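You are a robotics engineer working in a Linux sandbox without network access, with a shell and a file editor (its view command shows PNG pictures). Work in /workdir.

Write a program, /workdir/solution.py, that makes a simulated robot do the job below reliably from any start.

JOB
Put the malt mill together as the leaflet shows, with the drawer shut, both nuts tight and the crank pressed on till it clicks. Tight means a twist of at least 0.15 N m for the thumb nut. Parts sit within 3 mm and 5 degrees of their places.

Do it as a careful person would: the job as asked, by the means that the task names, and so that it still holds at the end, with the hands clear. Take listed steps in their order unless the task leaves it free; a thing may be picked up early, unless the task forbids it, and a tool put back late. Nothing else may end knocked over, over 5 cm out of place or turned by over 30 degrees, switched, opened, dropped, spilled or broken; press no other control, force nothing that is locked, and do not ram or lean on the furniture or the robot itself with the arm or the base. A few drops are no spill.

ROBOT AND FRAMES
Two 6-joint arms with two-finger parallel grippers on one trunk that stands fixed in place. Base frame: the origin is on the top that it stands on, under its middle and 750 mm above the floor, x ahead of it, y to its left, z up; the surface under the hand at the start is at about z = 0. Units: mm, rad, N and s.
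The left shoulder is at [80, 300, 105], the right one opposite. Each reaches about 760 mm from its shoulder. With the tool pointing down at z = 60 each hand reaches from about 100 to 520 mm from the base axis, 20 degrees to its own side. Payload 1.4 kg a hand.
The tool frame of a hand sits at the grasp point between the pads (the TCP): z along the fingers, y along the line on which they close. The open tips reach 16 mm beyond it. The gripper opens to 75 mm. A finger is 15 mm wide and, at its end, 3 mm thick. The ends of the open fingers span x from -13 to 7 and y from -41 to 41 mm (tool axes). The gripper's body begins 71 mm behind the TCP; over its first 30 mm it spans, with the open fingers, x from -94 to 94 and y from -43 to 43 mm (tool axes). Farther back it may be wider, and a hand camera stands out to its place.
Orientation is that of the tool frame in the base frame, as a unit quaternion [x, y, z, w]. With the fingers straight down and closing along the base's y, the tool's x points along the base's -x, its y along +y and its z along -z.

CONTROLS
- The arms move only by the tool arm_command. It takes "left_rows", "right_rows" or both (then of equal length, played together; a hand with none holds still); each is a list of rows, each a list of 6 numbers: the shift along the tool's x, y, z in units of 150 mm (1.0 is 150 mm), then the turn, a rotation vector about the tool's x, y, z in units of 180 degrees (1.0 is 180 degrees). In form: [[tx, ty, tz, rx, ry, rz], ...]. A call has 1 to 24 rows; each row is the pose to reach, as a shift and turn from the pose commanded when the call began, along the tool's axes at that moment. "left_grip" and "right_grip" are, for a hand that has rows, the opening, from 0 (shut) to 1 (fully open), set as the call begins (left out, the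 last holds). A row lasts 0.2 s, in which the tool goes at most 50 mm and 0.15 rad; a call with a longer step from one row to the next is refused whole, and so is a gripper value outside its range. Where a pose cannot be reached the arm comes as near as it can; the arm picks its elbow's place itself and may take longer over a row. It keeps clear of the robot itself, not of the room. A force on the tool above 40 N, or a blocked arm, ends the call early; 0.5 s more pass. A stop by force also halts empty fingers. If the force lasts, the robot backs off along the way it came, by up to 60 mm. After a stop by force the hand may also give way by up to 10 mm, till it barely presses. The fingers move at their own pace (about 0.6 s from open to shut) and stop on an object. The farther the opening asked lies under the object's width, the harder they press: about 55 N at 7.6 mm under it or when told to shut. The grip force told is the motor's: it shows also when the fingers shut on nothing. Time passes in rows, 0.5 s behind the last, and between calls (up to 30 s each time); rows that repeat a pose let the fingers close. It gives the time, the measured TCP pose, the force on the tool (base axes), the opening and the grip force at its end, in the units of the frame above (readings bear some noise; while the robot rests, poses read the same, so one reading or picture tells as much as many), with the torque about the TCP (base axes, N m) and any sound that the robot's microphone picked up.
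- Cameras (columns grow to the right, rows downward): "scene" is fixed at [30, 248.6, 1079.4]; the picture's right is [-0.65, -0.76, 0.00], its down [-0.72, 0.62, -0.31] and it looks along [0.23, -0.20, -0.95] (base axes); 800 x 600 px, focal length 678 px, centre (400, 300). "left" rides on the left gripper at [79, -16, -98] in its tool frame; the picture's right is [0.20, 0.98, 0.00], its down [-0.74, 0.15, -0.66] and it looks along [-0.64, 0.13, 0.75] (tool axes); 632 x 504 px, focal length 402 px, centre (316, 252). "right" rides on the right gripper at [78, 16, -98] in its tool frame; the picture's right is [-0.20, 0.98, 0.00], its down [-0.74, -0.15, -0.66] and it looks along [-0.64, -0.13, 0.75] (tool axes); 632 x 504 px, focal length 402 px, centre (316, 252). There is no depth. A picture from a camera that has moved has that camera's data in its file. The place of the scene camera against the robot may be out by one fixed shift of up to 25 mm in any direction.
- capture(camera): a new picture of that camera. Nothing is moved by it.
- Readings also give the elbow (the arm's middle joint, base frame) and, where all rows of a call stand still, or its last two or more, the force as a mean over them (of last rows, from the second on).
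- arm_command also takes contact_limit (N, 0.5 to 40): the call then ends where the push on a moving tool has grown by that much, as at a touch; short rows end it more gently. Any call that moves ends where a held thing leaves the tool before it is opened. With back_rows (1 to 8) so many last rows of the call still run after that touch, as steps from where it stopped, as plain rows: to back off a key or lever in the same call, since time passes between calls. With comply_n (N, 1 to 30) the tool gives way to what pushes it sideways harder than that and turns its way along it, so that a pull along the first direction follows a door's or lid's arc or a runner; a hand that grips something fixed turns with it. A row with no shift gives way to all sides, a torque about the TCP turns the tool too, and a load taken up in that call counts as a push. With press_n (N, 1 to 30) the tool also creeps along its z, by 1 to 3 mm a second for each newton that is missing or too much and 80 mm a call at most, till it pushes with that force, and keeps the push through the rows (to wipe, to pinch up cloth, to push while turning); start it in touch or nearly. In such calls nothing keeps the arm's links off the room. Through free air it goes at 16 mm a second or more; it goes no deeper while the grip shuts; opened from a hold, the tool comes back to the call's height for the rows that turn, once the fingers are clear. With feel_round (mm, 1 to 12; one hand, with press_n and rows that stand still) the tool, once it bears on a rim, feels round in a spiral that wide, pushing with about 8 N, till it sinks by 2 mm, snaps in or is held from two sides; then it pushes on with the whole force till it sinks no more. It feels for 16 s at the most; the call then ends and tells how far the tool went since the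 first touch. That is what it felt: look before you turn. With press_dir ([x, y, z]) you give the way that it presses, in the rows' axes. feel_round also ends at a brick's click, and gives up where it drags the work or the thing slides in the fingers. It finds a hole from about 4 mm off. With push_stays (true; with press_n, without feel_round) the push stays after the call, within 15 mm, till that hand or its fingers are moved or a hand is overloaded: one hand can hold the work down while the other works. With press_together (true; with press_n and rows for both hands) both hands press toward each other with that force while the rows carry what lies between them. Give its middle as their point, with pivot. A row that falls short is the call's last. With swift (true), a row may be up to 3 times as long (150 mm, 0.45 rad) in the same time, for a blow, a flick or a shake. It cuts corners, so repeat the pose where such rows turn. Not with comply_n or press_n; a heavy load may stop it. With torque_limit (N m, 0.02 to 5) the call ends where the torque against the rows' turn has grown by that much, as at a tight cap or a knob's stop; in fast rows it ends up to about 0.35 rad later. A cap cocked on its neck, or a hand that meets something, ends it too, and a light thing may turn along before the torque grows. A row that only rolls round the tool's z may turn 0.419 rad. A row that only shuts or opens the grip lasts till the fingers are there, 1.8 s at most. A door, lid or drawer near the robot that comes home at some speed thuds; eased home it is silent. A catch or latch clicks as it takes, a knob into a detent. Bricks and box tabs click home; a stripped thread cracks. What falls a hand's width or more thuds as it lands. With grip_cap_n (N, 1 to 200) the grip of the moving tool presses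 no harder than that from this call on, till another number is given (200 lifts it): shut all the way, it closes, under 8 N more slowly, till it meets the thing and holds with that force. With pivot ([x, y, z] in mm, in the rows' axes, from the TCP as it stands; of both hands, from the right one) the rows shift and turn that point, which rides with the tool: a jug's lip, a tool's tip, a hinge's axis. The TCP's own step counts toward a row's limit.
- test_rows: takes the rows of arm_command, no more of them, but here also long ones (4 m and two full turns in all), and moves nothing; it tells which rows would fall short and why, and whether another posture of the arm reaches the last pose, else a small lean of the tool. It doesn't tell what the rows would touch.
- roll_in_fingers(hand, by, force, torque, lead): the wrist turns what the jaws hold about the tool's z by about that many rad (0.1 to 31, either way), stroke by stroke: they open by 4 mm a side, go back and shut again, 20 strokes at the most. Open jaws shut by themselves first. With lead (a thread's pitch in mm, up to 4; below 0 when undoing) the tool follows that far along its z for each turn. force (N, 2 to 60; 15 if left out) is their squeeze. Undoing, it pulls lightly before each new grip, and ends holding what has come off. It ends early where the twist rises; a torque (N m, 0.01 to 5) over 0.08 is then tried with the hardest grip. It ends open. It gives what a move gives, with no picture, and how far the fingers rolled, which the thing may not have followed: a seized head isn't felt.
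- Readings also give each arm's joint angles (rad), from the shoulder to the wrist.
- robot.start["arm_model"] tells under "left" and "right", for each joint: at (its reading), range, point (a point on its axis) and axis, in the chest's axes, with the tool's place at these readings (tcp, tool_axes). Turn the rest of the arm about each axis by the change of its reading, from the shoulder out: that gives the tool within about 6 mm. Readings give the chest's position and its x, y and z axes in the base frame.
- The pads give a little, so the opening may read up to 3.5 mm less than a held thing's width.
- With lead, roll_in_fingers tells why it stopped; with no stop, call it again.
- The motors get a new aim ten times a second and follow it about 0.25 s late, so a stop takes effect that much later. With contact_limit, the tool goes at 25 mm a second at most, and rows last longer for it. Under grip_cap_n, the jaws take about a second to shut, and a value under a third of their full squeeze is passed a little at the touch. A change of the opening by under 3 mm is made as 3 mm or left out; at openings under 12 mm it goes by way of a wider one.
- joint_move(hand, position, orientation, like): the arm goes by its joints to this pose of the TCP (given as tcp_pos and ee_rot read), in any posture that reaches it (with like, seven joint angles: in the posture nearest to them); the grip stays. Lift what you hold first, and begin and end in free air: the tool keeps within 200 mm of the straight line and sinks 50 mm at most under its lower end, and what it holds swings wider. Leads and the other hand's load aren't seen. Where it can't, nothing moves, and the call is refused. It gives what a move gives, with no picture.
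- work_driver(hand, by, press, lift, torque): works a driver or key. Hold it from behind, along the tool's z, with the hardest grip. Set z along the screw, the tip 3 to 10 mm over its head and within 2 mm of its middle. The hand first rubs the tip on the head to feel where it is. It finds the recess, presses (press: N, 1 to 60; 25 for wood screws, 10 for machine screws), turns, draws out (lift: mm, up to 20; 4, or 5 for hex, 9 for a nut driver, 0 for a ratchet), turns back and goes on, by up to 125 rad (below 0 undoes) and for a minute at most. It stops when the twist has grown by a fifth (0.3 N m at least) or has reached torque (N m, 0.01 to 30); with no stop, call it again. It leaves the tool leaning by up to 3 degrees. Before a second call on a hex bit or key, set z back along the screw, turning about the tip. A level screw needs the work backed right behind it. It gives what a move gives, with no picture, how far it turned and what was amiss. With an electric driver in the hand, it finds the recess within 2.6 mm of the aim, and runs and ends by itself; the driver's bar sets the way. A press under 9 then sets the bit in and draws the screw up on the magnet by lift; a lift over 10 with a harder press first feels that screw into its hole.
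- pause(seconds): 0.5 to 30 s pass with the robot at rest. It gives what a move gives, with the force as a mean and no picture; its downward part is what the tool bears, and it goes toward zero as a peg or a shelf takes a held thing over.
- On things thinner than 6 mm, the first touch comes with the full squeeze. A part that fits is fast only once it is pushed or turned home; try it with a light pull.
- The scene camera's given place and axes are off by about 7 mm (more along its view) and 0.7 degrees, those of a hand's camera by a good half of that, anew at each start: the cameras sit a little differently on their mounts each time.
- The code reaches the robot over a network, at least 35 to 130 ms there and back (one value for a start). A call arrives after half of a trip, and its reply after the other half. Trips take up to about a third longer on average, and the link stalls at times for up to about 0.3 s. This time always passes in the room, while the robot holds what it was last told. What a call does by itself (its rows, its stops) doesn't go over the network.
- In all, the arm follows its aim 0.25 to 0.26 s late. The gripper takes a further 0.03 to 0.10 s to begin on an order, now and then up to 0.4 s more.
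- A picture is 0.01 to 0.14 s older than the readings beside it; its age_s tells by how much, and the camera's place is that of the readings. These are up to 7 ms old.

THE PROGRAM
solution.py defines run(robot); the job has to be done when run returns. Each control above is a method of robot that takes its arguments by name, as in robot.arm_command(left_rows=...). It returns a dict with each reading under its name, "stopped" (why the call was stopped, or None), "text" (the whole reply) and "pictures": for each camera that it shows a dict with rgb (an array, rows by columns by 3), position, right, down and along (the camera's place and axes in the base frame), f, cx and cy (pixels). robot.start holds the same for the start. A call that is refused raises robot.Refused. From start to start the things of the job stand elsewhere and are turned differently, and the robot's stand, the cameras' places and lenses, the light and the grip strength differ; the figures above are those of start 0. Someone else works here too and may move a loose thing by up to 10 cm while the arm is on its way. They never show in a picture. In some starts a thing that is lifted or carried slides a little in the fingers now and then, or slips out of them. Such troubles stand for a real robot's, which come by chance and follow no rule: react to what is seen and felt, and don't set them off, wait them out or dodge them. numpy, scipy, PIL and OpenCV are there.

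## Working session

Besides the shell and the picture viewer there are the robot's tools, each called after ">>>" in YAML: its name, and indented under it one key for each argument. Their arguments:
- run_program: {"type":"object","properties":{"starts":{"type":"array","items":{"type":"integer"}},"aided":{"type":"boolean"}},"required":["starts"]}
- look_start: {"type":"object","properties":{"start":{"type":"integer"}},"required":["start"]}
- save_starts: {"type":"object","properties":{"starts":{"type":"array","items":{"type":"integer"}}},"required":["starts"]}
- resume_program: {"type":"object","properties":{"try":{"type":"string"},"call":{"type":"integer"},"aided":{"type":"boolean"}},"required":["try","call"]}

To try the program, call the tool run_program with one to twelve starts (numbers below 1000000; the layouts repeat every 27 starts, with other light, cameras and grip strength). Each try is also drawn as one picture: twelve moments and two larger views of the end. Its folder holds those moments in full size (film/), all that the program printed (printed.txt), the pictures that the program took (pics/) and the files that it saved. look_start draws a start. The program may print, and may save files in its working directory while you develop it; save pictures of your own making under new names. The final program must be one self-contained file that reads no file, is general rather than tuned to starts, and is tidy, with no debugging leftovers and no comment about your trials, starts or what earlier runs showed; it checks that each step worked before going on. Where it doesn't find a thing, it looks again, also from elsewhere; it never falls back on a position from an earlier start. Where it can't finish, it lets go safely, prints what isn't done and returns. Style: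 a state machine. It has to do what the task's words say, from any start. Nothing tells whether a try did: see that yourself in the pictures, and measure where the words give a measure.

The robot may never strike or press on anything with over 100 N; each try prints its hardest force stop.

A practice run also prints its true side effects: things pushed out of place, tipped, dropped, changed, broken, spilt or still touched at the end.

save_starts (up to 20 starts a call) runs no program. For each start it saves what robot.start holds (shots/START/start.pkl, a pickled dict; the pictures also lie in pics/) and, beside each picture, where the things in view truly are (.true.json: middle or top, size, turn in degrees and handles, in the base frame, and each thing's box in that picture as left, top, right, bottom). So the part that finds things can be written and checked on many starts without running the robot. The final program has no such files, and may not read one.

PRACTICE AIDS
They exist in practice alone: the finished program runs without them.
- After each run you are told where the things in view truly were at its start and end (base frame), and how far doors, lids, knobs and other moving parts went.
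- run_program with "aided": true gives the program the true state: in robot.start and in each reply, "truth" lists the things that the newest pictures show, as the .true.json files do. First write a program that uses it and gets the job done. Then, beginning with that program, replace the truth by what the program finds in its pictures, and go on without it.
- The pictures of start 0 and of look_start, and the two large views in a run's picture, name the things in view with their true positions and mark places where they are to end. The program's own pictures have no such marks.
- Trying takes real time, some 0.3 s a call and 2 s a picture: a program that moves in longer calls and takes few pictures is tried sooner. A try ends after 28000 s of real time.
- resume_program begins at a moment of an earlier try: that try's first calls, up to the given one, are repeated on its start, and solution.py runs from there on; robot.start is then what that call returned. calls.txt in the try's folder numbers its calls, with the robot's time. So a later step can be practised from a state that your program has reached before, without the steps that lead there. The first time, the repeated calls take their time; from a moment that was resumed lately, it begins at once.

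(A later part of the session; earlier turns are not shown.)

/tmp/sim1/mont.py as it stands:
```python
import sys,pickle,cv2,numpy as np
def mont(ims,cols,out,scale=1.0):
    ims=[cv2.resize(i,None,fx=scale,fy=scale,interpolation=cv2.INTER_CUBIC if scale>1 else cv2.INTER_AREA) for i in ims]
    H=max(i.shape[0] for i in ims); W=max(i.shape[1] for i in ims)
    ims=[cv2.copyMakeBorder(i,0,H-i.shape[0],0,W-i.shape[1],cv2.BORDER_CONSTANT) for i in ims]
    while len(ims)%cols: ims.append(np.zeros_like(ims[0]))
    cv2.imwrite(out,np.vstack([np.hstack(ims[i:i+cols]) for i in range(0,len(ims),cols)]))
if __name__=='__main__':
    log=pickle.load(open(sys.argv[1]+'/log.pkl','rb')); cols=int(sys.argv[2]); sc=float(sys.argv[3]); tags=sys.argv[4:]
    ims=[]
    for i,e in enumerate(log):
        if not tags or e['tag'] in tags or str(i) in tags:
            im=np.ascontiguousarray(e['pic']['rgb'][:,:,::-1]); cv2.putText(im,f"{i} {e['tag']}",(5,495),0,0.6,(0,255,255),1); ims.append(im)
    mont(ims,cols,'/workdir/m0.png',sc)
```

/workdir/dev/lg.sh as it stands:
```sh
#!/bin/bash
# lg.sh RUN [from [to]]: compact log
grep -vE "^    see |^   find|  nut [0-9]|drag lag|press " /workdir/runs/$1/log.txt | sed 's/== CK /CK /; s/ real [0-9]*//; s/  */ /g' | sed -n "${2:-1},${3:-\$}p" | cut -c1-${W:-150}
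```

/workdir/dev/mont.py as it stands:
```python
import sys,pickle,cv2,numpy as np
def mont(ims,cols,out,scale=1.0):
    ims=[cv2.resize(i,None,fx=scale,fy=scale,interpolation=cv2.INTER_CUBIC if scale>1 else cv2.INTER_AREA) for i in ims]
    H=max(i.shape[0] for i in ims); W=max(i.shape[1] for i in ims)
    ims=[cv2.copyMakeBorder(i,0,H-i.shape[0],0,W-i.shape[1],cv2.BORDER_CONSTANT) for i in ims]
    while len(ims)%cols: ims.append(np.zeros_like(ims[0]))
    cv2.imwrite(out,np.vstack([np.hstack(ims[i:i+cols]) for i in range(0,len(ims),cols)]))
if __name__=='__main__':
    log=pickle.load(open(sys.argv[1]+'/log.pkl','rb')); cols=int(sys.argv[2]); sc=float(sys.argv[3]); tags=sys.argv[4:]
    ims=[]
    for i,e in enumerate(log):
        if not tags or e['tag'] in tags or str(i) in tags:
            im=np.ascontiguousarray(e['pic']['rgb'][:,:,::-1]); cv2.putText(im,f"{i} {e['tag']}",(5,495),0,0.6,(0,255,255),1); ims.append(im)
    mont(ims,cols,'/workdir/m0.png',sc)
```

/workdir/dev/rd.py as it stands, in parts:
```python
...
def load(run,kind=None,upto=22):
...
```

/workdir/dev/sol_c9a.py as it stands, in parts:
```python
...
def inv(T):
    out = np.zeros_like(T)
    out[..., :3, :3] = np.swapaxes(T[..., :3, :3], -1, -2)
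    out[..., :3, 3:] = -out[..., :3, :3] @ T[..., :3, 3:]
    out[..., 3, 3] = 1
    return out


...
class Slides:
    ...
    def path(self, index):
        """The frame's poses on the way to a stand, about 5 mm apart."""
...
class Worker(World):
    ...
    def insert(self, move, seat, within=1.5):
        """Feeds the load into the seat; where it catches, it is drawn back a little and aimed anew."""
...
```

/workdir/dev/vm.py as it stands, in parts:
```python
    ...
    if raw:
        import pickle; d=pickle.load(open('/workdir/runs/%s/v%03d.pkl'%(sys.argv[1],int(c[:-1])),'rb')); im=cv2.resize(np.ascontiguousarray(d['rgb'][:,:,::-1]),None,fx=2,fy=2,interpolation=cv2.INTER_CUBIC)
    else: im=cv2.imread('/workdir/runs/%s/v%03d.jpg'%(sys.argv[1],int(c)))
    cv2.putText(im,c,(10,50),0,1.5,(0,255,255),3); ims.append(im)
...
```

```bash
cd /workdir; cat src/40_vision.py
```

```text
# --------------------------------------------------------------------------------------- vision

def told_camera(picture):
    return exp(log(from_axes(picture["right"], picture["down"], picture["along"], picture["position"])))


class Lens:
    def __init__(self, picture):
        self.f, self.centre = picture["f"], (picture["cx"] - 0.5, picture["cy"] - 0.5)
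        self.size = np.array(picture["rgb"].shape[1::-1])

    def pixels(self, points):
        """Where points in the camera's axes fall; those behind it fall far outside."""
        scale = self.f / np.maximum(points[..., 2], 1e-3)
        return np.stack([points[..., 0] * scale + self.centre[0], points[..., 1] * scale + self.centre[1]], -1)

    def read(self, plane, pixels, *channel):
        """The values at the pixels of a plane, which may be coarser than the picture; outside, those of its rim."""
        column, row = (np.clip((pixels[..., k] + 0.5) * float(size / self.size[k]), 0, size - 1).astype(np.intp)
                       for k, size in enumerate(plane.shape[:-3:-1]))
        return plane[*channel, row, column]

    def free_of(self, solids):
        """A mask of the pixels that the solids, given as (shape, pose in the camera's axes), leave free; boards count as table."""
        free = np.zeros(self.size[::-1], np.uint8)
        free[3:-3, 3:-3] = 1
        for shape, T in solids:
            for points, material in zip(shape.pieces, shape.materials):
                points = apply(T, points)
                if material != BOARD and points[:, 2].max() > 0:
                    points[:, 2] = np.maximum(points[:, 2], 5)
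                    outline = cv2.convexHull(self.pixels(points).astype(np.int32))
                    cv2.fillConvexPoly(free, outline, 0)
                    cv2.polylines(free, [outline], True, 0, 9)
        return free > 0


def colour_table():
    """For each material and tint (log red/green, log blue/green), how much the tint speaks for it.

    Glare and shade move a tint along its line to grey, so it scatters more along that line.
    """
    tints = np.stack(np.meshgrid(TINT_STEPS, TINT_STEPS, indexing="ij"), -1)

    def density(u, v, along, across):
        way = unit(np.array([u, v]))
        off = tints - (u, v)
        return np.exp(-0.5 * ((off @ way / along) ** 2 + (off @ (-way[1], way[0]) / across) ** 2)) / (along * across)

    materials = np.array([density(*tint) for tint in TINTS])
    usual = 0.5 * density(*TABLE_TINT) + 0.2 * materials[BOARD] + 0.05 * materials[METAL] + 0.3
    return (0.7 * materials / (materials + usual) - 0.3).astype(np.float32)


TINT_STEPS = np.arange(-64, 64) / 40
TINTS = [(-0.52, -0.3, 0.2, 0.09), (0.25, -0.55, 0.3, 0.09), (0.3, -0.85, 0.3, 0.09), (0.3, -0.35, 0.15, 0.08),
         (0, -0.07, 0.1, 0.08), (0.12, -0.2, 0.08, 0.07), (0, -0.05, 0.08, 0.08), (0, -0.05, 0.08, 0.08)]
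TABLE_TINT = (-0.23, -0.16, 0.08, 0.06)
COLOUR_TABLE = colour_table()


def colour_evidence(rgb):
    level = np.log(cv2.blur(rgb, (3, 3)).astype(np.float32) + 8)
    steps = np.clip(40 * (level[..., ::2] - level[..., 1:2]) + 64.5, 0, 127).astype(np.intp)
    return COLOUR_TABLE[:, steps[..., 0], steps[..., 1]]


def shrunk(plane, times):
    return cv2.resize(plane, None, fx=min(1 / times, 1), fy=min(1 / times, 1), interpolation=cv2.INTER_NEAREST_EXACT)


BEARINGS = 8                      # edges are sorted by their direction in the picture
BLURS = np.array([1.5, 3, 6, 12, 24])


class View:
    """One picture of a hand camera."""

    def __init__(self, hand, rgb, q, opening):
        self.hand, self.lens, self.rgb, self.q, self.opening = hand, hand.lens, rgb, q, opening
        self.maps, self.intruders = {}, []
        self.place()
        self.overlook([])

    def place(self):
        """Works out where the camera was, by the present calibration."""
        self.tool = self.hand.model.tool(self.q)
        self.camera = self.tool @ self.hand.camera.local

    def overlook(self, solids):
        """Searches are to pass over the gripper and these solids."""
        own = [] if self.opening is None else [(gripper(round(self.opening)), self.tool)]
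        self.free = self.lens.free_of([(shape, inv(self.camera) @ T) for shape, T in own + solids])

    def tone(self):
        return cv2.GaussianBlur(np.sqrt(self.rgb.astype(np.float32) + 6) * 16, (0, 0), 0.7)

    def edge_distances(self):
        """For each bearing, how far every pixel is from an edge that runs that way."""
        smooth = cv2.GaussianBlur(self.tone, (0, 0), 0.7)
        dx, dy = cv2.Sobel(smooth, cv2.CV_32F, 1, 0), cv2.Sobel(smooth, cv2.CV_32F, 0, 1)
        xx, yy, xy = (dx * dx).sum(2), (dy * dy).sum(2), (dx * dy).sum(2)
        across, size = 0.5 * np.arctan2(2 * xy, xx - yy), np.sqrt(xx + yy)
        edge = cv2.Canny((size * np.cos(across)).astype(np.int16), (size * np.sin(across)).astype(np.int16), 16, 28, L2gradient=True)
        off = np.cos(2 * (across - np.arange(BEARINGS, dtype=np.float32)[:, None, None] * np.float32(PI / BEARINGS)))
        return np.array([np.minimum(4 * cv2.distanceTransform((~((edge > 0) & (near > 0.75))).astype(np.uint8), cv2.DIST_L2, 3), 255)
                         for near in off], np.uint8)

    def evidence(self, blur):
        """Maps of what speaks for or against an edge of each bearing, or a face of each material, being about here."""
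        blur = BLURS[np.abs(np.log(BLURS / blur)).argmin()]
        if blur not in self.maps:
            near = np.exp(-0.5 * (np.arange(256, dtype=np.float32) / 4 / float(blur)) ** 2)[self.edge_distances]
            box_size = (int(8 * blur) + 13,) * 2
            planes = [plane - 0.6 * cv2.blur(plane, box_size) - 0.25 for plane in near]
            planes += [cv2.blur(plane, (int(blur) | 1,) * 2) for plane in colour_evidence(self.rgb)]
            self.maps[blur] = (100 * np.array([shrunk(plane, blur / 2) for plane in planes])).astype(np.int8)
        free = shrunk(self.free.view(np.uint8), blur / 2) > 0
        free[[0, -1]] = free[:, [0, -1]] = False
        return self.maps[blur] * free

    def rough_scores(self, shape, poses, slack):
        """How well the shape fits at each of many poses, each of which may be off by `slack` mm."""
        T = inv(self.camera) @ poses
        middle = apply(T, shape.middle)
        rim = self.lens.size / 2 + 0.5 * self.lens.f * shape.radius / np.maximum(middle[:, 2:], 50)
        rows = np.nonzero((middle[:, 2] > 50) & (np.abs(self.lens.pixels(middle) - self.lens.centre) < rim).all(1))[0]
        scores = np.zeros(len(poses))
        if len(rows):
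            maps = self.evidence(slack * self.lens.f / np.median(middle[rows, 2]))
            T = T[rows].astype(np.float32)
            edges, ways, spots, materials = shape.sketch(unit(inv(T)[:, :3, 3] - shape.middle))
            edges, ways = apply(T, edges), ways @ np.swapaxes(T[:, :3, :3], 1, 2)
            right, down = (ways[..., k] * edges[..., 2] - edges[..., k] * ways[..., 2] for k in (0, 1))
            bearing = np.rint(np.arctan2(-right, down) * (BEARINGS / PI)).astype(np.intp) & (BEARINGS - 1)
            scores[rows] = (self.lens.read(maps, self.lens.pixels(edges), bearing).mean(1)
                            + self.lens.read(maps, self.lens.pixels(apply(T, spots)), BEARINGS + materials).mean(1)) / 100
        return scores

    def colour_scores(self, material, points, slack):
        """How much the colours speak for the material being at each of the points."""
        local = apply(inv(self.camera), points)
        return self.lens.read(self.evidence(slack * self.lens.f / 350)[BEARINGS + material], self.lens.pixels(local)) / 100

    def blockers(self, solids):
        own = [] if self.opening is None else [(gripper(round(self.opening)), self.tool, 0.8)]
        return own + [(shape, T, -0.5) for shape, T in solids]

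    def unhidden(self, points, blockers):
        """Which of the points are in the picture, with nothing before them."""
        local = apply(inv(self.camera), points)
        shown = (local[:, 2] > 30) & (np.abs(self.lens.pixels(local) - self.lens.centre) < self.lens.size / 2 - 5).all(1)
        eye, rays = self.camera[:3, 3], unit(points - self.camera[:3, 3])
        for shape, T, grow in blockers:
            rows = np.nonzero(shown & (norm(np.cross(rays, apply(T, shape.middle) - eye)) < shape.radius + 1))[0]
            if len(rows):
                shown[rows] = ~shape.hides(apply(inv(T), eye), apply(inv(T), points[rows]), grow)
        return shown

    def outline(self, shape, T, blockers):
        """The shape's edge samples that this picture must show."""
        found = shape.seen_edges(apply(inv(T), self.camera[:3, 3]))
        found = found[::1 + len(found) // 700]
        return found[self.unhidden(apply(T, shape.edges[found]), blockers)]

    def match(self, shape, T, found, slack):
        """Looks across each edge sample for the picture's edge, about `slack` pixels either way.

        Returns the offsets, how they change with the pose, the trust in each match, the weight of
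        each sample, and how much better the pose is borne out than one some pixels beside it.
        """
        T = inv(self.camera) @ T
        points, ways = apply(T, shape.edges[found]), shape.edge_ways[found] @ T[:3, :3].T
        flat = points[:, :2] / points[:, 2:]
        run = ways[:, :2] - flat * ways[:, 2:]
        along, scale = unit(run), self.lens.f / points[:, 2:]
        across = along[:, ::-1] * (-1, 1)
        slope = np.c_[across, -(across * flat).sum(1)] * scale @ T[:3, :3]
        outward = np.where((slope * shape.edge_faces[found].sum(1)).sum(1, keepdims=True) < 0, -1, 1)
        across, slope, soft = across * outward, slope * outward, shape.edge_soft[found, None]
        reach = max(10, int(2.5 * slack + 6))
        steps = np.arange(-reach - 0.5, reach + 0.6, 0.5)
        lines = self.lens.pixels(points)[:, None] + steps[:, None] * across[:, None]
        tones = sum(cv2.remap(self.tone, (lines + k * along[:, None]).astype(np.float32), None, cv2.INTER_LINEAR,
                              borderMode=cv2.BORDER_REPLICATE) for k in (-1.5, 0, 1.5)) / 3
        jump = norm(tones[:, 2:] - tones[:, :-2])
        before, here, after = jump[:, :-2], jump[:, 1:-1], jump[:, 2:]
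        peak = (here > before) & (here >= after) & (here > 2)
        places = steps[2:-2] + 0.25 * peak * (before - after) / np.minimum(before - 2 * here + after, -1e-6)
        strength = peak * here / (here + 6)
        # A round surface shows flutes and gleams, too; its outline is the edge beyond which it is calm.
        busy = cv2.blur(here, (14, 1), anchor=(0, 0), borderType=cv2.BORDER_REPLICATE)
        busy = np.pad(busy[:, 4:], ((0, 0), (0, 4)), "edge")
        strength /= 1 + soft * (busy / (0.3 * here + 1)) ** 3
        likely = strength * np.exp(-0.5 * (places / slack) ** 2)
        best = np.arange(len(found)), likely.argmax(1)
        clear = np.clip(strength / 0.5, 0, 1) ** 2
        borne = [(clear * np.exp(-0.5 * ((places - aside) / 1.0) ** 2)).max(1) for aside in (0, -4.5, -3, 3, 4.5)]
        weight = np.minimum(norm(run) * scale[:, 0] * shape.edge_lengths[found] / 4, 1)
        return (places[best], np.c_[slope, np.cross(shape.edges[found], slope)], likely[best] ** 2 / (likely.sum(1) + 0.05),
                weight, borne[0] - np.mean(borne[1:], 0))


class Fit:
    """A shape's pose, drawn from `start` onto the edges in the views.

    Each view may differ from the common pose by `play` (a covariance), as no calibration is perfect.
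    `information` and `pull` tell what the edges alone say of the pose; `quality` (up to 1) how
    well they bear it out, and `amount` how much of the outline was in sight.
    """

    def __init__(self, shape, start, guess, cov, views, solids, play, slacks=(3, 3, 2, 2, 1.3, 1, 1)):
        self.pose, self.quality, self.amount = start, 0, 0
        prior = np.linalg.inv(cov + spread(0.01, 1e-4))
        moves = shape.moves
        own = {view: np.zeros(6) for view in views}
        for k, slack in enumerate(slacks):
            if k % 4 == 0:
                outlines = {view: view.outline(shape, self.pose, view.blockers(solids)) for view in own}
                own = {view: own[view] for view in sorted(own, key=lambda view: -len(outlines[view]))[:8] if len(outlines[view]) > 5}
            if not own:
                self.quality = self.amount = 0
                return
            terms, borne, self.amount = {}, 0, 0
            for view in own:
                offsets, J, trust, weight, support = view.match(shape, self.pose @ exp(own[view]), outlines[view], slack)
                weighted = moves @ J.T * trust * weight / slack ** 2
                information = weighted @ J @ moves
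                terms[view] = np.linalg.solve(np.eye(6) + information @ play, np.c_[information, weighted @ offsets + information @ own[view]])
                borne, self.amount = borne + support @ weight, self.amount + weight.sum()
            self.information, self.pull = np.split(sum(terms.values()), [6], axis=1)
            step = moves @ np.linalg.solve(self.information + prior, self.pull[:, 0] + prior @ log(inv(self.pose) @ guess))
            own = {view: moves @ play @ term @ np.r_[-step, 1] for view, term in terms.items()}
            self.pose, self.pull = self.pose @ exp(step), self.pull[:, 0] - self.information @ step
            self.quality, self.views = borne / (self.amount + 3), list(own)

    @property
    def merit(self):
        return self.quality * self.amount / (self.amount + 15)


def search(shape, seeds, cov, views, slack, keep=1):
    """Poses near the seeds at which the shape fits best, by ever finer random trials.

    `cov` is the doubt about each seed, in the table's axes at the shape's middle; the seeds
    themselves lie about `slack` mm apart.
    """
    prior = np.linalg.inv(cov + spread(0.01, 1e-4))
    metric = np.linalg.inv(spread(1, 1.6 / shape.radius))
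    changes = np.zeros((len(seeds), 6))
    if len(seeds) < 50:
        seeds, changes = np.repeat(seeds, 1500, 0), RANDOM.multivariate_normal(np.zeros(6), 1.5 * cov, 1500 * len(seeds))
    while True:
        middles = apply(seeds, shape.middle)
        poses = pose(middles + changes[:, :3], changes[:, 3:]) @ pose(-middles) @ seeds
        scores = sum(view.rough_scores(shape, poses, slack) for view in views) - 0.01 * ((changes @ prior) * changes).sum(1)
        order = np.argsort(-scores)[:3000]
        peaks = order[distinct(shape, poses[order], 0.3 * shape.radius + slack, int(keep * max(slack, 1.2) ** 0.7))]
        if slack < 1.2:
            return poses[peaks]
        best = np.union1d(peaks, order[distinct(shape, poses[order], slack, 5 + int(slack))])
        best = np.r_[best, np.repeat(best, 1200 // len(best) + 20)]
        steps = RANDOM.multivariate_normal(np.zeros(6), np.linalg.inv(2 * prior + 1.5 * metric / slack ** 2), len(best))
        steps[:len(set(best))] = 0
        seeds, changes, slack = seeds[best], changes[best] + steps, slack * 0.7


def distinct(shape, poses, apart, count):
    """The first `count` of the poses, leaving out each that is within `apart` mm of an earlier one."""
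    marks = apply(poses, shape.marks)
    left, chosen = np.ones(len(poses), bool), []
    while left.any() and len(chosen) < count:
        chosen.append(left.argmax())
        left &= norm(marks[:, None] - apply(poses[chosen[-1]] @ shape.twins, shape.marks)).max(2).min(1) > apart
    return chosen
```

```bash
cd /workdir; W=150 dev/lg.sh 049_start12 | tail -n +22 | head -90; grep -E "find nut" runs/049_start12/log.txt | cut -c1-120; grep -i -A14 "at its start\|truly" runs/049_start12/printed.txt | head -5
```

```text
CK feed the drive roller call 271 t 485
 left 0.3 off [-0.8 0.7 0. ] 0.4 lag [ 1.4 -0.7 -0.7] F [ 3. -0. -2.]
 check 1 2 [-0.6 0.2 0.7 -0. 0.3 -0. ]
CK fetch the short roller call 290 t 503
 fetch short roller 3.3 right [-1.4 0. 10.9] lean 7 21.0
 travel off 306 right 16 mm 3.5 [-0.2 -0.4 0.1 3.6 -1.1 0.2] [ 62.3 -5.3 100.1 70.3 94.3 -94.5]
CK feed the short roller call 318 t 549
 left -0.6 off [-0.4 -0.9 -0. ] 0.3 lag [ 2.3 2.8 -0.3] F [ 0. 0. -4.]
 check 1 2 [-0.7 -0.2 0.6 0. -0.4 -0.4]
CK fetch a bearing cap call 332 t 562
 fetch cap 1 2.3 right [ 0. 13.7 18.9] lean 8 0.0
CK feed a bearing cap call 355 t 604
 left 0.3 off [ 0.1 -0.7 -0. ] 0.3 lag [ 1.6 2.1 -1.9] F [0. 2. 2.]
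 check 1 2 [-0.3 -0.3 -0.1 -0.3 2.2 -0.1]
CK fetch a bearing cap call 369 t 617
 fetch cap 2 6.9 right [ 0. 30. -7.] lean 1 stopover
 regrasp inf stopover 53.8 passing 5.9 [ 320. -290. 19.7] [-0. 0. -1.]
 travel off 400 left 3 mm 2.5 [ 0.4 -0.3 -0.6 -0.3 2. -0.5] [ 36.9 24.2 70.2 80.5 58.6 106.2]
CK feed a bearing cap call 411 t 706
 left 10.9 off [0.7 0.1 0. ] 0.1 lag [-0.2 -0.4 -3.5] F [ 1. -1. -2.]
 caught [-1.1 -0.4 2.4 0.3 -0.2 0.1]
 left -0.4 off [0.1 0.2 0. ] 0.2 lag [ 0.4 0.8 -2. ] F [ 2. -2. -1.]
 check 1 2 [-0.2 -0.6 0. -0.1 -1. 0. ]
a thumb nut: the nut 2 is not found
a thumb nut: the nut 2 is not found
 travel off 540 right 18 mm 3.3 [-3.8 -1.4 0. -0.6 -1.3 -4.1] [-14.3 -25.8 83.1 71.6 90. 0. ]
CK fetch a thumb nut call 595 t 1066
 fetch nut 1 1.5 right [-4.2 0. 12.6] lean 21 8.0
CK feed a thumb nut call 615 t 1097
 left -0.4 off [-0.5 -0.5 -0. ] 0.2 lag [ 1.4 2.1 -0.1] F [1. 2. 2.]
CK fasten a thumb nut call 625 t 1109
 stroke right 124.99999999999999 22
 ! 708 stopped in row 16 (right hand): the torque grew by the amount asked; the commanded pose is now the measured one {}
 ! 712 stopped in row 3 (right hand): the torque grew by the amount asked; the commanded pose is now the measured one {}
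 check 1 1 [ 0.3 -0.7 -0. -0.9 0.3 -4.6]
CK fetch a thumb nut call 717 t 1324
 fetch nut 2 7.9 left [ 9.5 -0. 7.9] lean 47 stopover
a thumb nut: the nut 2 is not where it was
a thumb nut: the nut 2 is not found
a thumb nut: the nut 2 is not found
a thumb nut: the nut 2 is not found
a thumb nut: the nut 2 is not found
a thumb nut: the nut 2 is not found
a thumb nut: the nut 2 is not found
a thumb nut: the nut 2 is not found
a thumb nut: the nut 2 is not found
a thumb nut: the nut 2 is not found
a thumb nut: the nut 2 is not found
Not done: a thumb nut, the crank, the hopper, the lid.
   find nut 1 [0.62, 0.61, 0.61] [ 293. -219.   16.] [-0.  0.  1.] 134
   find nut 2 [0.15, 0.15, 0.13] [458. 597.  21.] [ 0.9 -0.1  0.4] 180
   find nut 2 [0.23, 0.17, 0.16] [388. 608.  13.] [ 1.  -0.1 -0. ] 131
   find nut 2 [0.18, 0.17, 0.14] [545. 602.  18.] [ 1.   0.1 -0.3] 197
   find nut 2 [0.16, 0.14, 0.13] [246. 604.  17.] [ 1.   0.1 -0. ] 178
   find nut 2 [0.3, 0.3, 0.29] [511. 608.  16.] [ 0.9  0.3 -0.3] 96
   find nut 2 [0.22, 0.21, 0.2] [511. 608.  16.] [ 0.9  0.1 -0.3] 235
   find nut 2 [0.22, 0.22, 0.21] [510. 608.  16.] [ 0.9 -0.2 -0.3] 236
   find nut 2 [0.28, 0.27, 0.18] [461. 607.  19.] [ 0.9  0.3 -0.3] 121
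   find nut 2 [0.24, 0.24, 0.23] [355. 609.  11.] [ 0.9  0.1 -0.4] 251
   find nut 2 [0.23, 0.23, 0.22] [355. 605.  19.] [ 0.9  0.1 -0.4] 286
   find nut 2 [0.22, 0.21, 0.2] [337. 614.  13.] [ 1.  -0.1 -0.2] 109
   find nut 2 [0.25, 0.2, 0.2] [355. 613.   6.] [ 1.   0.1 -0.3] 177
   find nut 2 [0.27, 0.25, 0.25] [292. 607.  19.] [ 0.9 -0.2 -0.3] 122
   find nut 2 [0.16, 0.15, 0.15] [341. 612.   7.] [ 1.   0.1 -0.2] 114
   find nut 2 [0.14, 0.13, 0.13] [425. 608.  19.] [ 1.  -0.2 -0.1] 273
   find nut 2 [0.14, 0.13, 0.13] [425. 608.  19.] [ 1.   0.2 -0.1] 273
   find nut 2 [0.2, 0.18, 0.17] [402. 613.  22.] [ 1.  -0.1 -0. ] 136
   find nut 2 [0.17, 0.12, 0.12] [293. 607.  13.] [ 0.9  0.  -0.5] 258
   find nut 2 [0.15, 0.13, 0.13] [311. 611.  12.] [ 1.   0.2 -0. ] 282
   find nut 2 [0.17, 0.16, 0.16] [239. 612.  18.] [ 1.  -0.1  0. ] 130
   find nut 2 [0.15, 0.14, 0.17] [410. 608.  15.] [ 1.  -0.1 -0.1] 246
   find nut 2 [0.19, 0.19, 0.18] [333. 609.  14.] [ 1.  -0.1 -0.2] 211
   find nut 2 [0.17, 0.17, 0.17] [183. 606.  19.] [ 1.  -0.1 -0.2] 141
   find nut 2 [0.24, 0.22, 0.18] [497. 604.  17.] [ 0.8  0.1 -0.6] 188
   find nut 2 [0.17, 0.16, 0.15] [456. 605.  16.] [ 0.9  0.1 -0.5] 156
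   find nut 2 [0.13, 0.12, 0.11] [285. 622.  13.] [ 0.9  0.  -0.3] 140
   find nut 2 [0.13, 0.16, 0.16] [387. 612.  12.] [1.  0.1 0. ] 233
   find nut 2 [0.15, 0.14, 0.14] [362. 616.  19.] [1.  0.2 0.1] 242
   find nut 2 [0.16, 0.15, 0.15] [368. 603.  18.] [0.9 0.1 0.3] 155
   find nut 2 [0.15, 0.14, 0.14] [302. 608.  15.] [ 1.   0.  -0.2] 280
   find nut 2 [0.15, 0.15, 0.14] [302. 608.  14.] [ 1.   0.  -0.1] 279
   find nut 2 [0.23, 0.17, 0.14] [287. 607.  12.] [ 0.8  0.  -0.6] 122
   find nut 2 [0.13, 0.13, 0.16] [447. 613.  13.] [0.9 0.1 0.4] 183
   find nut 2 [0.19, 0.18, 0.16] [171. 608.  14.] [1.  0.1 0. ] 178
   find nut 2 [0.24, 0.24, 0.24] [239. 606.  18.] [ 0.9  0.1 -0.3] 117
   find nut 2 [0.19, 0.19, 0.19] [328. 608.  14.] [ 0.9 -0.1 -0.3] 199
   find nut 2 [0.18, 0.17, 0.17] [329. 608.  13.] [ 0.9  0.1 -0.3] 199
   find nut 2 [0.27, 0.27, 0.27] [444. 606.  15.] [ 0.9  0.1 -0.3] 110
   find nut 2 [0.21, 0.21, 0.2] [398. 606.  19.] [ 0.9 -0.1 -0.3] 243
   find nut 2 [0.2, 0.2, 0.2] [317. 607.  14.] [ 0.9  0.1 -0.3] 243
   find nut 2 [0.17, 0.16, 0.16] [241. 610.  15.] [ 0.9  0.2 -0.4] 100
   find nut 2 [0.13, 0.12, 0.12] [248. 604.  15.] [1.  0.  0.2] 215
   find nut 2 [0.11, 0.1, 0.1] [302. 608.  11.] [ 0.9 -0.3  0.4] 228
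```

```bash
cd /workdir/dev; export OMP_NUM_THREADS=1 OPENBLAS_NUM_THREADS=1; ls ../runs/049_start28 | grep -E "v3[4-8].*jpg" | tr '\n' ' '; grep -n -A22 "CK fetch a thumb nut" ../runs/049_start28/log.txt | head -34 | cut -c1-160; echo; ls ../runs/049_start40 | grep -E "v5[5-9].*jpg" | tr '\n' ' '; grep -n -B12 -A14 "CK feed a thumb nut call 5" ../runs/049_start40/log.txt | cut -c1-160 | head -40
```

```text
v341.jpg v347.jpg v351.jpg v353.jpg v355.jpg v368.jpg v373.jpg v375.jpg v379.jpg v380.jpg v383.jpg v387.jpg 92:== CK fetch a thumb nut call 334 t 515 real 616
93-   fetch nut 2 1.7 right [ 0.   5.5 11.9] lean 29 8.0
94-    see 339 r nut 2 q 0.65 a 70 slack 3.7 [-0.5  2.1 -2.5 -0.4  0.3  0. ] 
95-    see 353 l nut 2 q 0.38 a 50 slack 1.9 [-1.2 -1.4 -1.1 -0.1 -0.3 -0. ] 
96-== CK feed a thumb nut call 359 t 561 real 663
97-      left 0.3 off [-0.   0.1  0. ] 0.1 lag [ 0.2  0.2 -0.6] F [ 0. -0.  2.]
98-    see 368 l nut 2 q 0.11 a 53 slack 2.3 [-0.2 -0.4  0.   0.1 -0.3  0. ] BAD
99-== CK fasten a thumb nut call 369 t 574 real 682
100-   stroke left 110.0 15
101-    see 373 l nut 2 q 0.05 a 74 slack 2.3 [ 0.5  0.9 -0.3 -0.7 -0.2  0. ] BAD
102-    see 375 l nut 2 q 0.03 a 80 slack 2.3 [-0.5 -0.2  0.4  0.  -0.3 -0. ] BAD
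103-      nut 0 [1.3 2.4 8.7] [128.0, 16.0] [ 0. -1.  0.]
104-a thumb nut: the fingers missed the nut
105-    see 379 l nut 2 q 0.12 a 77 slack 2.3 [ 0.8  0.8 -0.6 -0.1  0.9 -0. ] BAD
106-    see 380 r frame q 0.00 a 0 slack 3.4 [ 0. -0.  0.  0.  0.  0.] BAD
107-    see 380 r nut 2 q 0.00 a 0 slack 3.8 [ 0. -0.  0.  0.  0.  0.] BAD
108-    see 383 l nut 2 q 0.02 a 57 slack 2.3 [-0.   0.3 -0.  -0.3  0.   0. ] BAD
109-    see 387 r nut 2 q 0.05 a 57 slack 2.3 [ 0.5  0.1  0.1  0.2 -0.2  0. ] BAD
110-    see 390 l nut 2 q -0.01 a 63 slack 2.3 [-0.7 -0.6 -0.1 -0.5 -0.4 -0. ] BAD
111-    see 393 r frame q 0.63 a 179 slack 2.2 [ 0.7 -1.7 -2.5 -0.4 -0.2 -0.4] 
112-    see 393 r nut 2 q 0.15 a 60 slack 2.3 [-1.3  0.1 -0.6  0.1 -0.1  0. ] BAD
113-    see 411 l hopper board q 0.67 a 144 slack 1.9 [ 3.   1.7 -0.   0.1 -0.  -0.4] 
114-    see 411 l roller board q 0.40 a 137 slack 1.9 [ 0.4  0.1  0.2  0.1 -0.1  0. ] 
--
124:== CK fetch a thumb nut call 474 t 831 real 873
125-   fetch nut 1 2.0 right [-5.3  1.4 11.9] lean 31 8.0
126-    see 478 r roller board q 0.33 a 264 slack 2.1 [-0.   0.4  1.5  0.5 -0.1 -0.1] 
127-    see 491 l nut 1 q 0.40 a 43 slack 1.8 [ 1.  -1.4 -0.9  0.1 -0.1 -0. ] 
128-== CK feed a thumb nut call 498 t 869 real 907
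129-      left -0.3 off [0.4 0.4 0. ] 0.0 lag [-0.8 -0.5  0.3] F [2. 1. 3.]
130-== CK fasten a thumb nut call 507 t 881 real 923
131-   stroke left 110.0 15
132-      nut 0 [-0.3  0.1  6.5] [128.0, 160.0] [-0.  0.  1.]
133-      nut 4 [-0.3  0.1  5.3] [128.0, 158.0] [-1.  2. -2.]

v552.jpg v556.jpg v558.jpg v564.jpg v567.jpg v569.jpg v571.jpg v583.jpg v588.jpg v590.jpg v596.jpg v597.jpg 121-   fetch nut 2 8.4 left [ 8.7 -0.   9.1] lean 39 stopover
122-    see 527 l roller board q 0.39 a 206 slack 2.7 [ 1.2 -1.2 -1.  -0.1 -0.2 -0. ] 
123-    see 527 l nut 2 q 0.61 a 73 slack 4.0 [ 0.1  2.4  0.8  1.   2.2 -0. ] 
124-    see 529 l nut 2 q 0.54 a 73 slack 2.6 [ 0.6 -2.3 -1.6 -0.4 -0.2  0. ] 
125-    see 536 l nut 2 q 0.47 a 54 slack 2.8 [ 1.1  0.1 -0.6  2.1 -1.5  0. ] 
126-   regrasp inf stopover 6.2 passing inf [270.  450.   17.2] [0.3 0.  1. ]
127-    see 540 l hopper board q 0.73 a 63 slack 2.5 [ 3.2 -1.7 -0.5 -0.2 -0.1 -0.4] 
128-      left 2.5 off [ 1.2 -1.6  0. ] 1.8 lag [-1.4  1.7 -4.3] F [-6.  2.  9.]
129-    see 552 l nut 2 q 0.60 a 69 slack 3.0 [ 1.9  0.4 -0.2  2.1 -0.3 -0. ] 
130-== CK fetch a thumb nut call 553 t 929 real 1083
131-   fetch nut 2 1.6 left [ 1.1  4.1 12.6] lean 20 8.0
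132-    see 556 l hopper board q 0.26 a 137 slack 2.3 [-1.9  1.2 -1.2  0.2 -0.   0.4] 
133:== CK feed a thumb nut call 573 t 960 real 1111
134-      left 0.3 off [ 1.3 -0.1 -0. ] 0.5 lag [-2.8  0.8 -1.2] F [ 1. -0.  6.]
135-    see 583 r nut 2 q 0.01 a 39 slack 2.3 [ 0.  -0.1 -0.3  0.2 -0.2 -0. ] BAD
136-== CK fasten a thumb nut call 584 t 973 real 1129
137-   stroke right 140.0 38
138-    see 588 r nut 2 q 0.11 a 71 slack 2.3 [ 0.2  0.1 -0.  -0.3  0.1  0. ] BAD
139-    see 590 r nut 2 q -0.02 a 73 slack 2.2 [ 0.2 -0.1 -0.1 -0.2  0.1  0. ] BAD
140-      nut 0 [-0.8 -0.9  8.8] [156.0, 154.0] [2. 2. 2.]
141-a thumb nut: the fingers missed the nut
142-    see 596 r nut 2 q 0.03 a 75 slack 2.2 [-0.9  0.   0.4 -0.4 -0.7  0. ] BAD
143-    see 597 l frame q 0.00 a 0 slack 3.3 [-0.  0.  0.  0.  0.  0.] BAD
144-    see 597 l nut 2 q 0.00 a 0 slack 3.7 [0. 0. 0. 0. 0. 0.] BAD
145-    see 600 r nut 2 q 0.07 a 64 slack 2.3 [ 0.2  1.   0.9 -0.5 -0.1  0. ] BAD
146-    see 606 l nut 2 q 0.04 a 67 slack 2.2 [ 0.   0.5 -0.4 -0.2 -0.1 -0. ] BAD
147-    see 611 r frame q 0.59 a 162 slack 2.2 [-2.4  1.3  1.3  0.3  0.2  0.3] 
```

```bash
cd /workdir/dev; export OMP_NUM_THREADS=1 OPENBLAS_NUM_THREADS=1; cat > crop.py <<'E'
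# crop.py RUN thing half cols scale calls..: crops round a thing's believed place, with outlines
import sys,pickle,cv2,numpy as np
sys.path.insert(0,'/workdir/dev')
from mont import mont
run,name,half,cols,scale=sys.argv[1],sys.argv[2],int(sys.argv[3]),int(sys.argv[4]),float(sys.argv[5]); ims=[]
for c in sys.argv[6:]:
    raw=c.endswith('r'); n=int(c.rstrip('r')); d=pickle.load(open('/workdir/runs/%s/v%03d.pkl'%(run,n),'rb'))
    im=cv2.resize(np.ascontiguousarray(d['rgb'][:,:,::-1]),None,fx=2,fy=2,interpolation=cv2.INTER_CUBIC) if raw else cv2.imread('/workdir/runs/%s/v%03d.jpg'%(run,n))
    p=np.linalg.inv(d['camera'])@d['things'][name][:,3]; u,v=2*(p[:2]/p[2]*d['f']+(316,252)); h=half*2*d['f']/p[2]
    M=np.array([[200/h,0,200-u*200/h],[0,200/h,200-v*200/h]]); im=cv2.warpAffine(im,M,(400,400),flags=cv2.INTER_CUBIC)
    cv2.putText(im,c,(5,25),0,.8,(0,255,255),2); ims.append(im)
mont(ims,cols,'/workdir/m0.png',scale)
E
python3 crop.py 049_start28 "nut 2" 28 4 0.9 347 351 353 355 368 373 && cp ../m0.png ../m1.png; python3 crop.py 049_start40 "nut 2" 28 4 0.9 564 567 569 571 583 588; python3 -c "
import cv2,numpy as np
cv2.imwrite('../m0.png',np.vstack([cv2.imread('../m1.png'),cv2.imread('../m0.png')]))"
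```

```text
(no output)
```

View /workdir/m0.png

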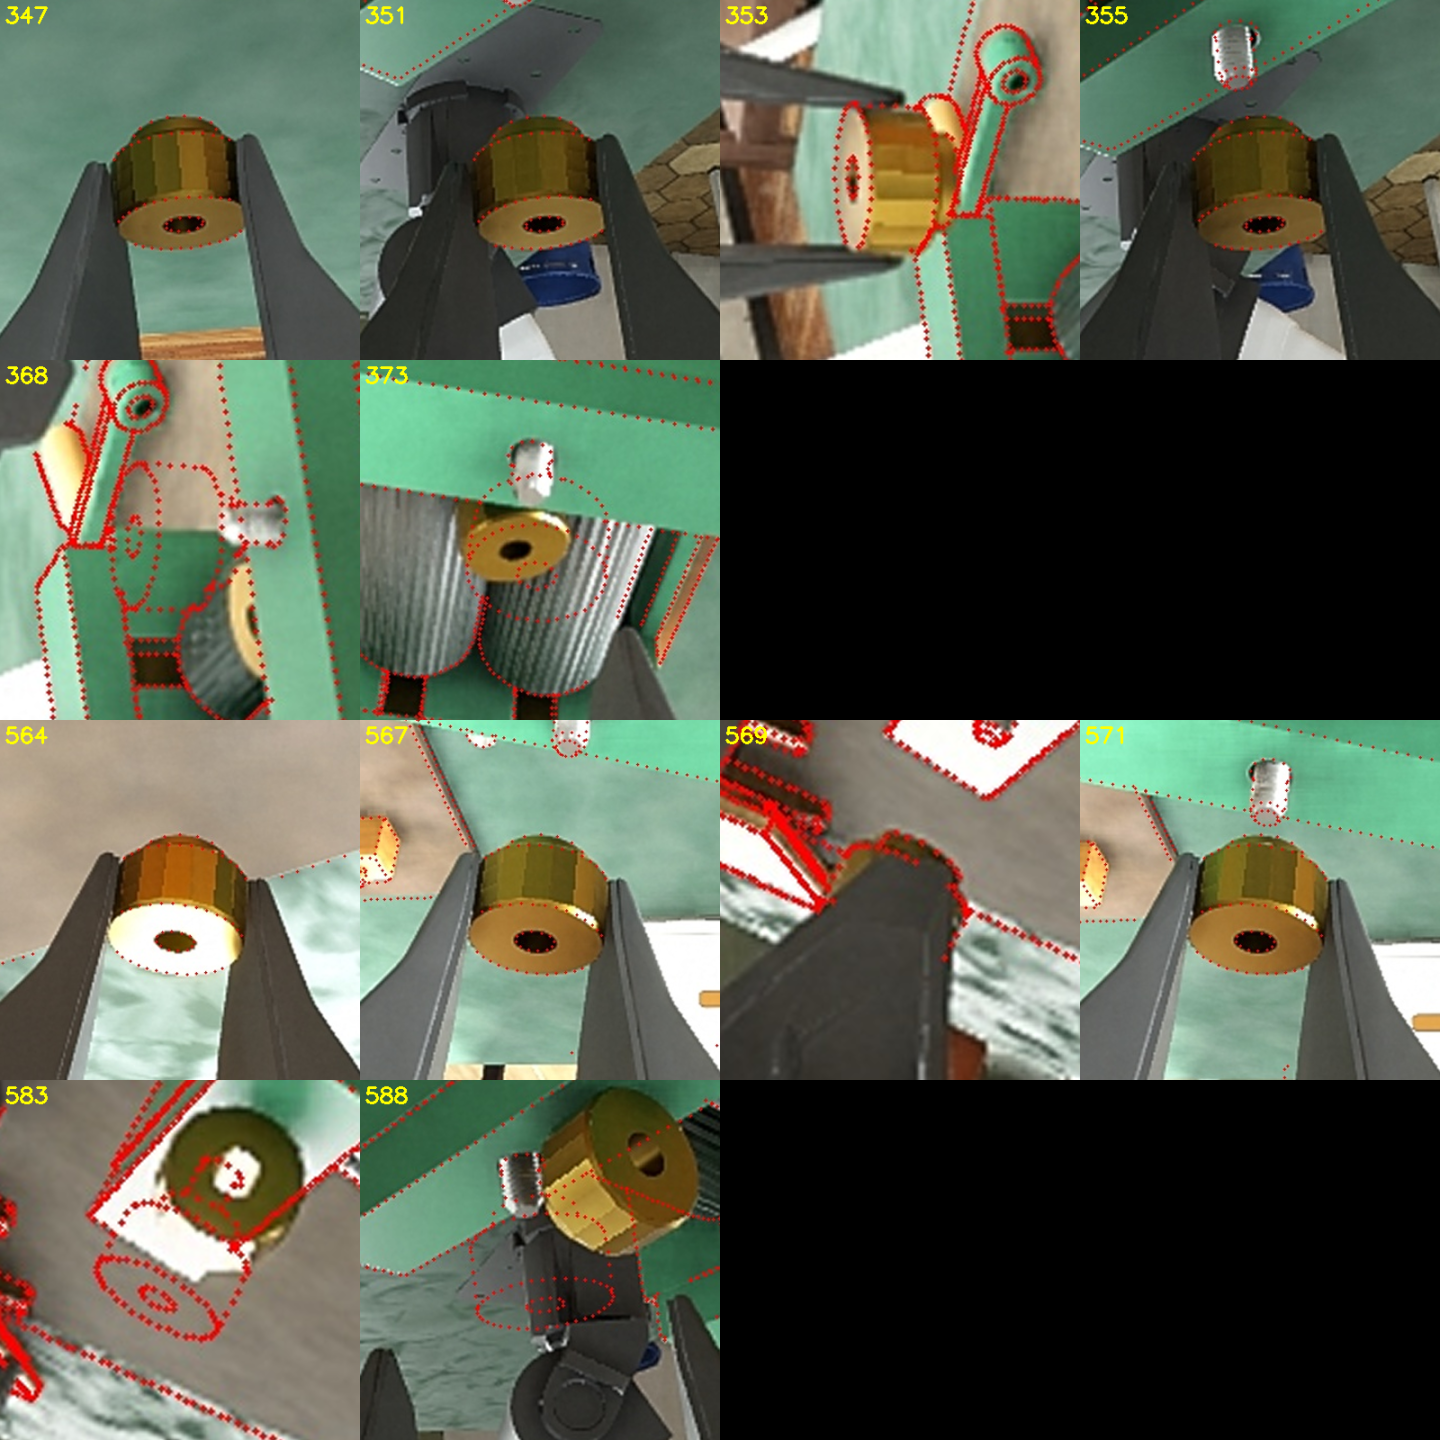

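```bash
cd /workdir; cat build.sh; cat src/dev_d.py; cat src/dev_0.py; grep -n "feel_round\|press_n" -r src/dev_*.py dev/*.py runs/*/solution.py 2>/dev/null | cut -c1-140 | sort -u -k2 | head; sed -n 1,255p src/20_shapes.py | grep -n -A6 "^NUT\|^CAP "; cat src/30_belief.py
```

```text
#!/bin/bash
# build.sh [dev files..]: joins src/NN_*.py (+ dev files) into solution.py
cd /workdir; cat src/[0-9]*.py > solution.py
if [ $# -gt 0 ]; then cat src/dev_hooks.py >> solution.py; for f in "$@"; do cat src/dev_$f.py >> solution.py; done; fi
python3 -m py_compile solution.py
def run(robot):
    w, resumed = dev_world(robot, Job); dev_renew(w)
    for t in w.tasks: t.effort = 0
    play = Hand.play
    def spy(h, p, *a, **k):
        r = play(h, p, *a, **k); T = inv(w.F0) @ h.pose
        if T[2, 3] < 100: print('  ', w.robot.calls, len(p), 'in frame', T[:3, 3], 'z', T[:3, 2].round(2) * 10, 'F', h.force.round(), h.torque, '%.1f' % h.opening, 'lag', h.lag)
        if T[2, 3] < 100 and h.load: w.look(h.other) if 0 else w.robot.capture(camera=h.name); w.n += 1
        if w.n == 3: raise SystemError
        return r
    Hand.play = spy; w.F0 = w.frame.pose; w.n = 0
    try: w.run()
    except SystemError: pass

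runs/042_start4/solution.py:2415:            opts = {} if k < 6 else dict(plain={}, swift=dict(swift=True), comply=dict(comply_n=30), press=
src/dev_c.py:13:            opts = {} if k < 6 else dict(plain={}, swift=dict(swift=True), comply=dict(comply_n=30), press=dict(press_n=min(
180:CAP = Shape([box((-11, 11), (-44, 44), (0, 12.1), GREEN)] + mirrored([box((-5.1, 5.1), (11.8, 21.5), (-19.9, 0), BRASS)], Y),
181-            holes=[(12.1 * Z, Z, 3.5), (0 * Z, -Z, 3.5)], twins=HALF_TURN, ups=(Z, X, -Z))
182:NUT = Shape([rod("z", [(-2.7, 10.5), (7.5, 10.5)], BRASS, sides=20), rod("z", [(-7.5, 6.7), (-2.7, 6.7)], BRASS)],
183-            holes=[(7.5 * Z, Z, 2.9), (-7.5 * Z, -Z, 2.9)], spin=Z, ups=(Z, X, -Z))
184-CRANK = Shape([rod("x", [(0, 11), (20, 11)], GREEN), box((13, 19.6), (-6.4, 6.4), (-80.7, 0), GREEN),
185-               rod("x", [(19.6, 6.9), (26.5, 11), (71.1, 11), (78, 6.9)], PINE, (0, -73.2))], holes=[(0 * X, -X, 5)],
186-              ups=(Y, -Y))
187-DRAWER = Shape([box((-70.1, 70.1), (-50.3, 54.3), (0, 4.1), PINE), box((-70.1, 70.1), (49.5, 54.3), (0, 51.1), PINE),
188-                box((-74.5, 74.5), (-58.2, -50.3), (0, 54.3), PINE),


# --------------------------------------------------------------------------------------- belief

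class Belief:
    """A Kalman filter over the errors of all that is estimated; each item owns a slice of it."""

    def __init__(self):
        self.items, self.P = [], np.zeros((0, 0))

    def add(self, item, cov):
        item.belief, item.at = self, slice(len(self.P), len(self.P) + len(cov))
        self.items.append(item)
        self.P = np.pad(self.P, (0, len(cov)))
        self.P[item.at, item.at] = cov

    def cov(self, J):
        return J @ self.P @ J.T

    def learn(self, J, information, pull):
        """Takes in a measurement of J @ error, given as information matrix and vector."""
        PJ = self.P @ J.T
        gain = PJ @ np.linalg.inv(np.eye(len(J)) + information @ J @ PJ)
        self.P -= gain @ information @ PJ.T
        self.P = (self.P + self.P.T) / 2
        change = gain @ pull
        for item in self.items:
            item.correct(change[item.at])

    def restate(self, at, J, noise=0):
        """The error in slice `at` becomes J @ error, plus fresh noise."""
        self.P[at] = J @ self.P
        self.P[:, at] = self.P @ J.T
        self.P[at, at] += noise


class Thing:
    """A rigid thing with a pose on its parent: an arm's tool, another thing, or None for the table."""

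    def __init__(self, belief, name, shape, parent=None, local=None, cov=np.zeros((6, 6))):
        self.name, self.shape, self.parent, self.local = name, shape, parent, local
        self.last_pose = None
        self.denied = False       # the last picture spoke against its pose
        self.confirmed = False    # it was missed from near by, but then made out from afar
        belief.add(self, cov)

    @property
    def known(self):
        return self.local is not None and (not isinstance(self.parent, Thing) or self.parent.known)

    @property
    def pose(self):
        return self.parent.pose @ self.local if self.parent else self.local

    @property
    def middle(self):
        return apply(self.pose, self.shape.middle)

    def rides_on(self, other):
        return self is other or self.parent is other or isinstance(self.parent, Thing) and self.parent.rides_on(other)

    def correct(self, change):
        if self.local is not None:
            self.local = self.local @ exp(change)

    def jacobian(self):
        J = np.eye(len(self.belief.P))[self.at]
        return J + adjoint(inv(self.local)) @ self.parent.jacobian() if self.parent else J

    def seen_from(self, other):
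        """This thing's pose in the other's axes, and how that depends on the filter's errors."""
        T = inv(other.pose) @ self.pose
        return T, self.jacobian() - adjoint(inv(T)) @ other.jacobian()

    def attach(self, parent, noise=0):
        """From now on it moves with `parent`."""
        local, J = self.seen_from(parent) if parent else (self.pose, self.jacobian())
        self.parent, self.local = parent, local
        self.belief.restate(self.at, J, noise)

    def put(self, local, cov, parent=None):
        """Forgets all about it but this."""
        self.parent, self.local = parent, local
        self.belief.restate(self.at, np.zeros((6, len(self.belief.P))), cov)

    def lose(self):
        if self.known:
            self.last_pose = self.pose
        self.put(None, 0)

    @contextlib.contextmanager
    def supposed(self, local):
        """For planning: lets it be somewhere else for a while."""
        actual, self.local = self.local, local
        try:
            yield
        finally:
            self.local = actual

    def relabel(self, turn):
        """Gives the thing, which has not moved, axes that are turned by `turn`."""
        self.local = self.local @ turn
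        self.belief.restate(self.at, adjoint(inv(turn)) @ np.eye(len(self.belief.P))[self.at])

    def doubt(self, cov):
        self.belief.P[self.at, self.at] += cov


class ArmModel:
    """Where an arm's tool truly is, given its joint readings.

    Its errors: joint offsets (6), give of joints 2 to 5 under weight (4), the foot's shift and tilt
    (5), a small rest (6) that holds only near the present posture, and the gears' play (6), which
    changes with every move.
    """
    GIVE = np.array([0.08, 0.2, 0.3, 0.9]) * DEG
    DOUBT = np.r_[np.array([1, 1, 1.5, 3, 3, 3]) * DEG, np.array([0.06, 0.12, 0.3, 0.5]) * DEG, 10, 10, 5, 0.7 * DEG, 0.7 * DEG]
    REST = np.array([0.7, 0.7, 0.7, 0.2 * DEG, 0.2 * DEG, 0.2 * DEG, *np.array([0.11, 0.03, 0.03, 0.06, 0.12, 0.12]) * DEG])

    def __init__(self, belief, side, q):
        self.side, self.q, self.burden = side, q, 0
        self.errors = np.r_[np.zeros(6), self.GIVE, np.zeros(17)]
        belief.add(self, np.diag(np.r_[self.DOUBT, self.REST] ** 2))

    def correct(self, change):
        self.errors = self.errors + change

    def doubt(self):
        foot = slice(self.at.start + 10, self.at.start + 13)
        self.belief.P[foot, foot] += np.diag([2.0, 2.0, 1.5]) ** 2

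    def set_joints(self, q):
        keep = np.exp(-norm(q - self.q) / np.repeat([0.8, 0.02], 6))
        rest = slice(self.at.stop - 12, self.at.stop)
        self.belief.restate(rest, keep[:, None] * np.eye(len(self.belief.P))[rest], np.diag(self.REST ** 2 * (1 - keep ** 2)))
        self.errors[15:] *= keep
        self.q = q

    def _foot(self):
        pivot = LINK_ENDS[0] * (1, self.side, 1)
        return pose(pivot + self.errors[10:13], np.r_[self.errors[13:15], 0]) @ pose(-pivot)

    def _bend(self, q):
        return self.errors[:6] + self.errors[21:] + np.r_[0, self.errors[6:10], 0] * gravity_torques(self.side, q, self.burden)

    def links(self, q):
        foot = self._foot()
        chain = [foot @ T for T in links(self.side, q + self._bend(q))]
        return chain[:-1] + [chain[-1] @ exp(self.errors[15:21])]

    def tool(self, q):
        return self.links(q)[-1]

    @property
    def pose(self):
        return self.tool(self.q)

    def solve(self, T):
        """The joint readings at which the tool is truly at T."""
        q = joints_for(self.side, inv(self._foot()) @ T @ exp(-self.errors[15:21]))
        return q - self._bend(np.nan_to_num(q) - self.errors[:6])

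    def jacobian(self):
        chain = self.links(self.q)
        in_tool = [adjoint(inv(chain[-1]) @ T) for T in chain[:6] + [pose(chain[0][:3, 3])]]
        joints = np.array([A[:, 3:] @ axis for A, axis in zip(in_tool, joint_axes(self.side))]).T
        J = np.zeros((6, len(self.belief.P)))
        J[:, self.at] = np.hstack([joints, (joints * gravity_torques(self.side, self.q, self.burden))[:, 1:5], in_tool[6][:, :5], np.eye(6), joints])
        return J
```

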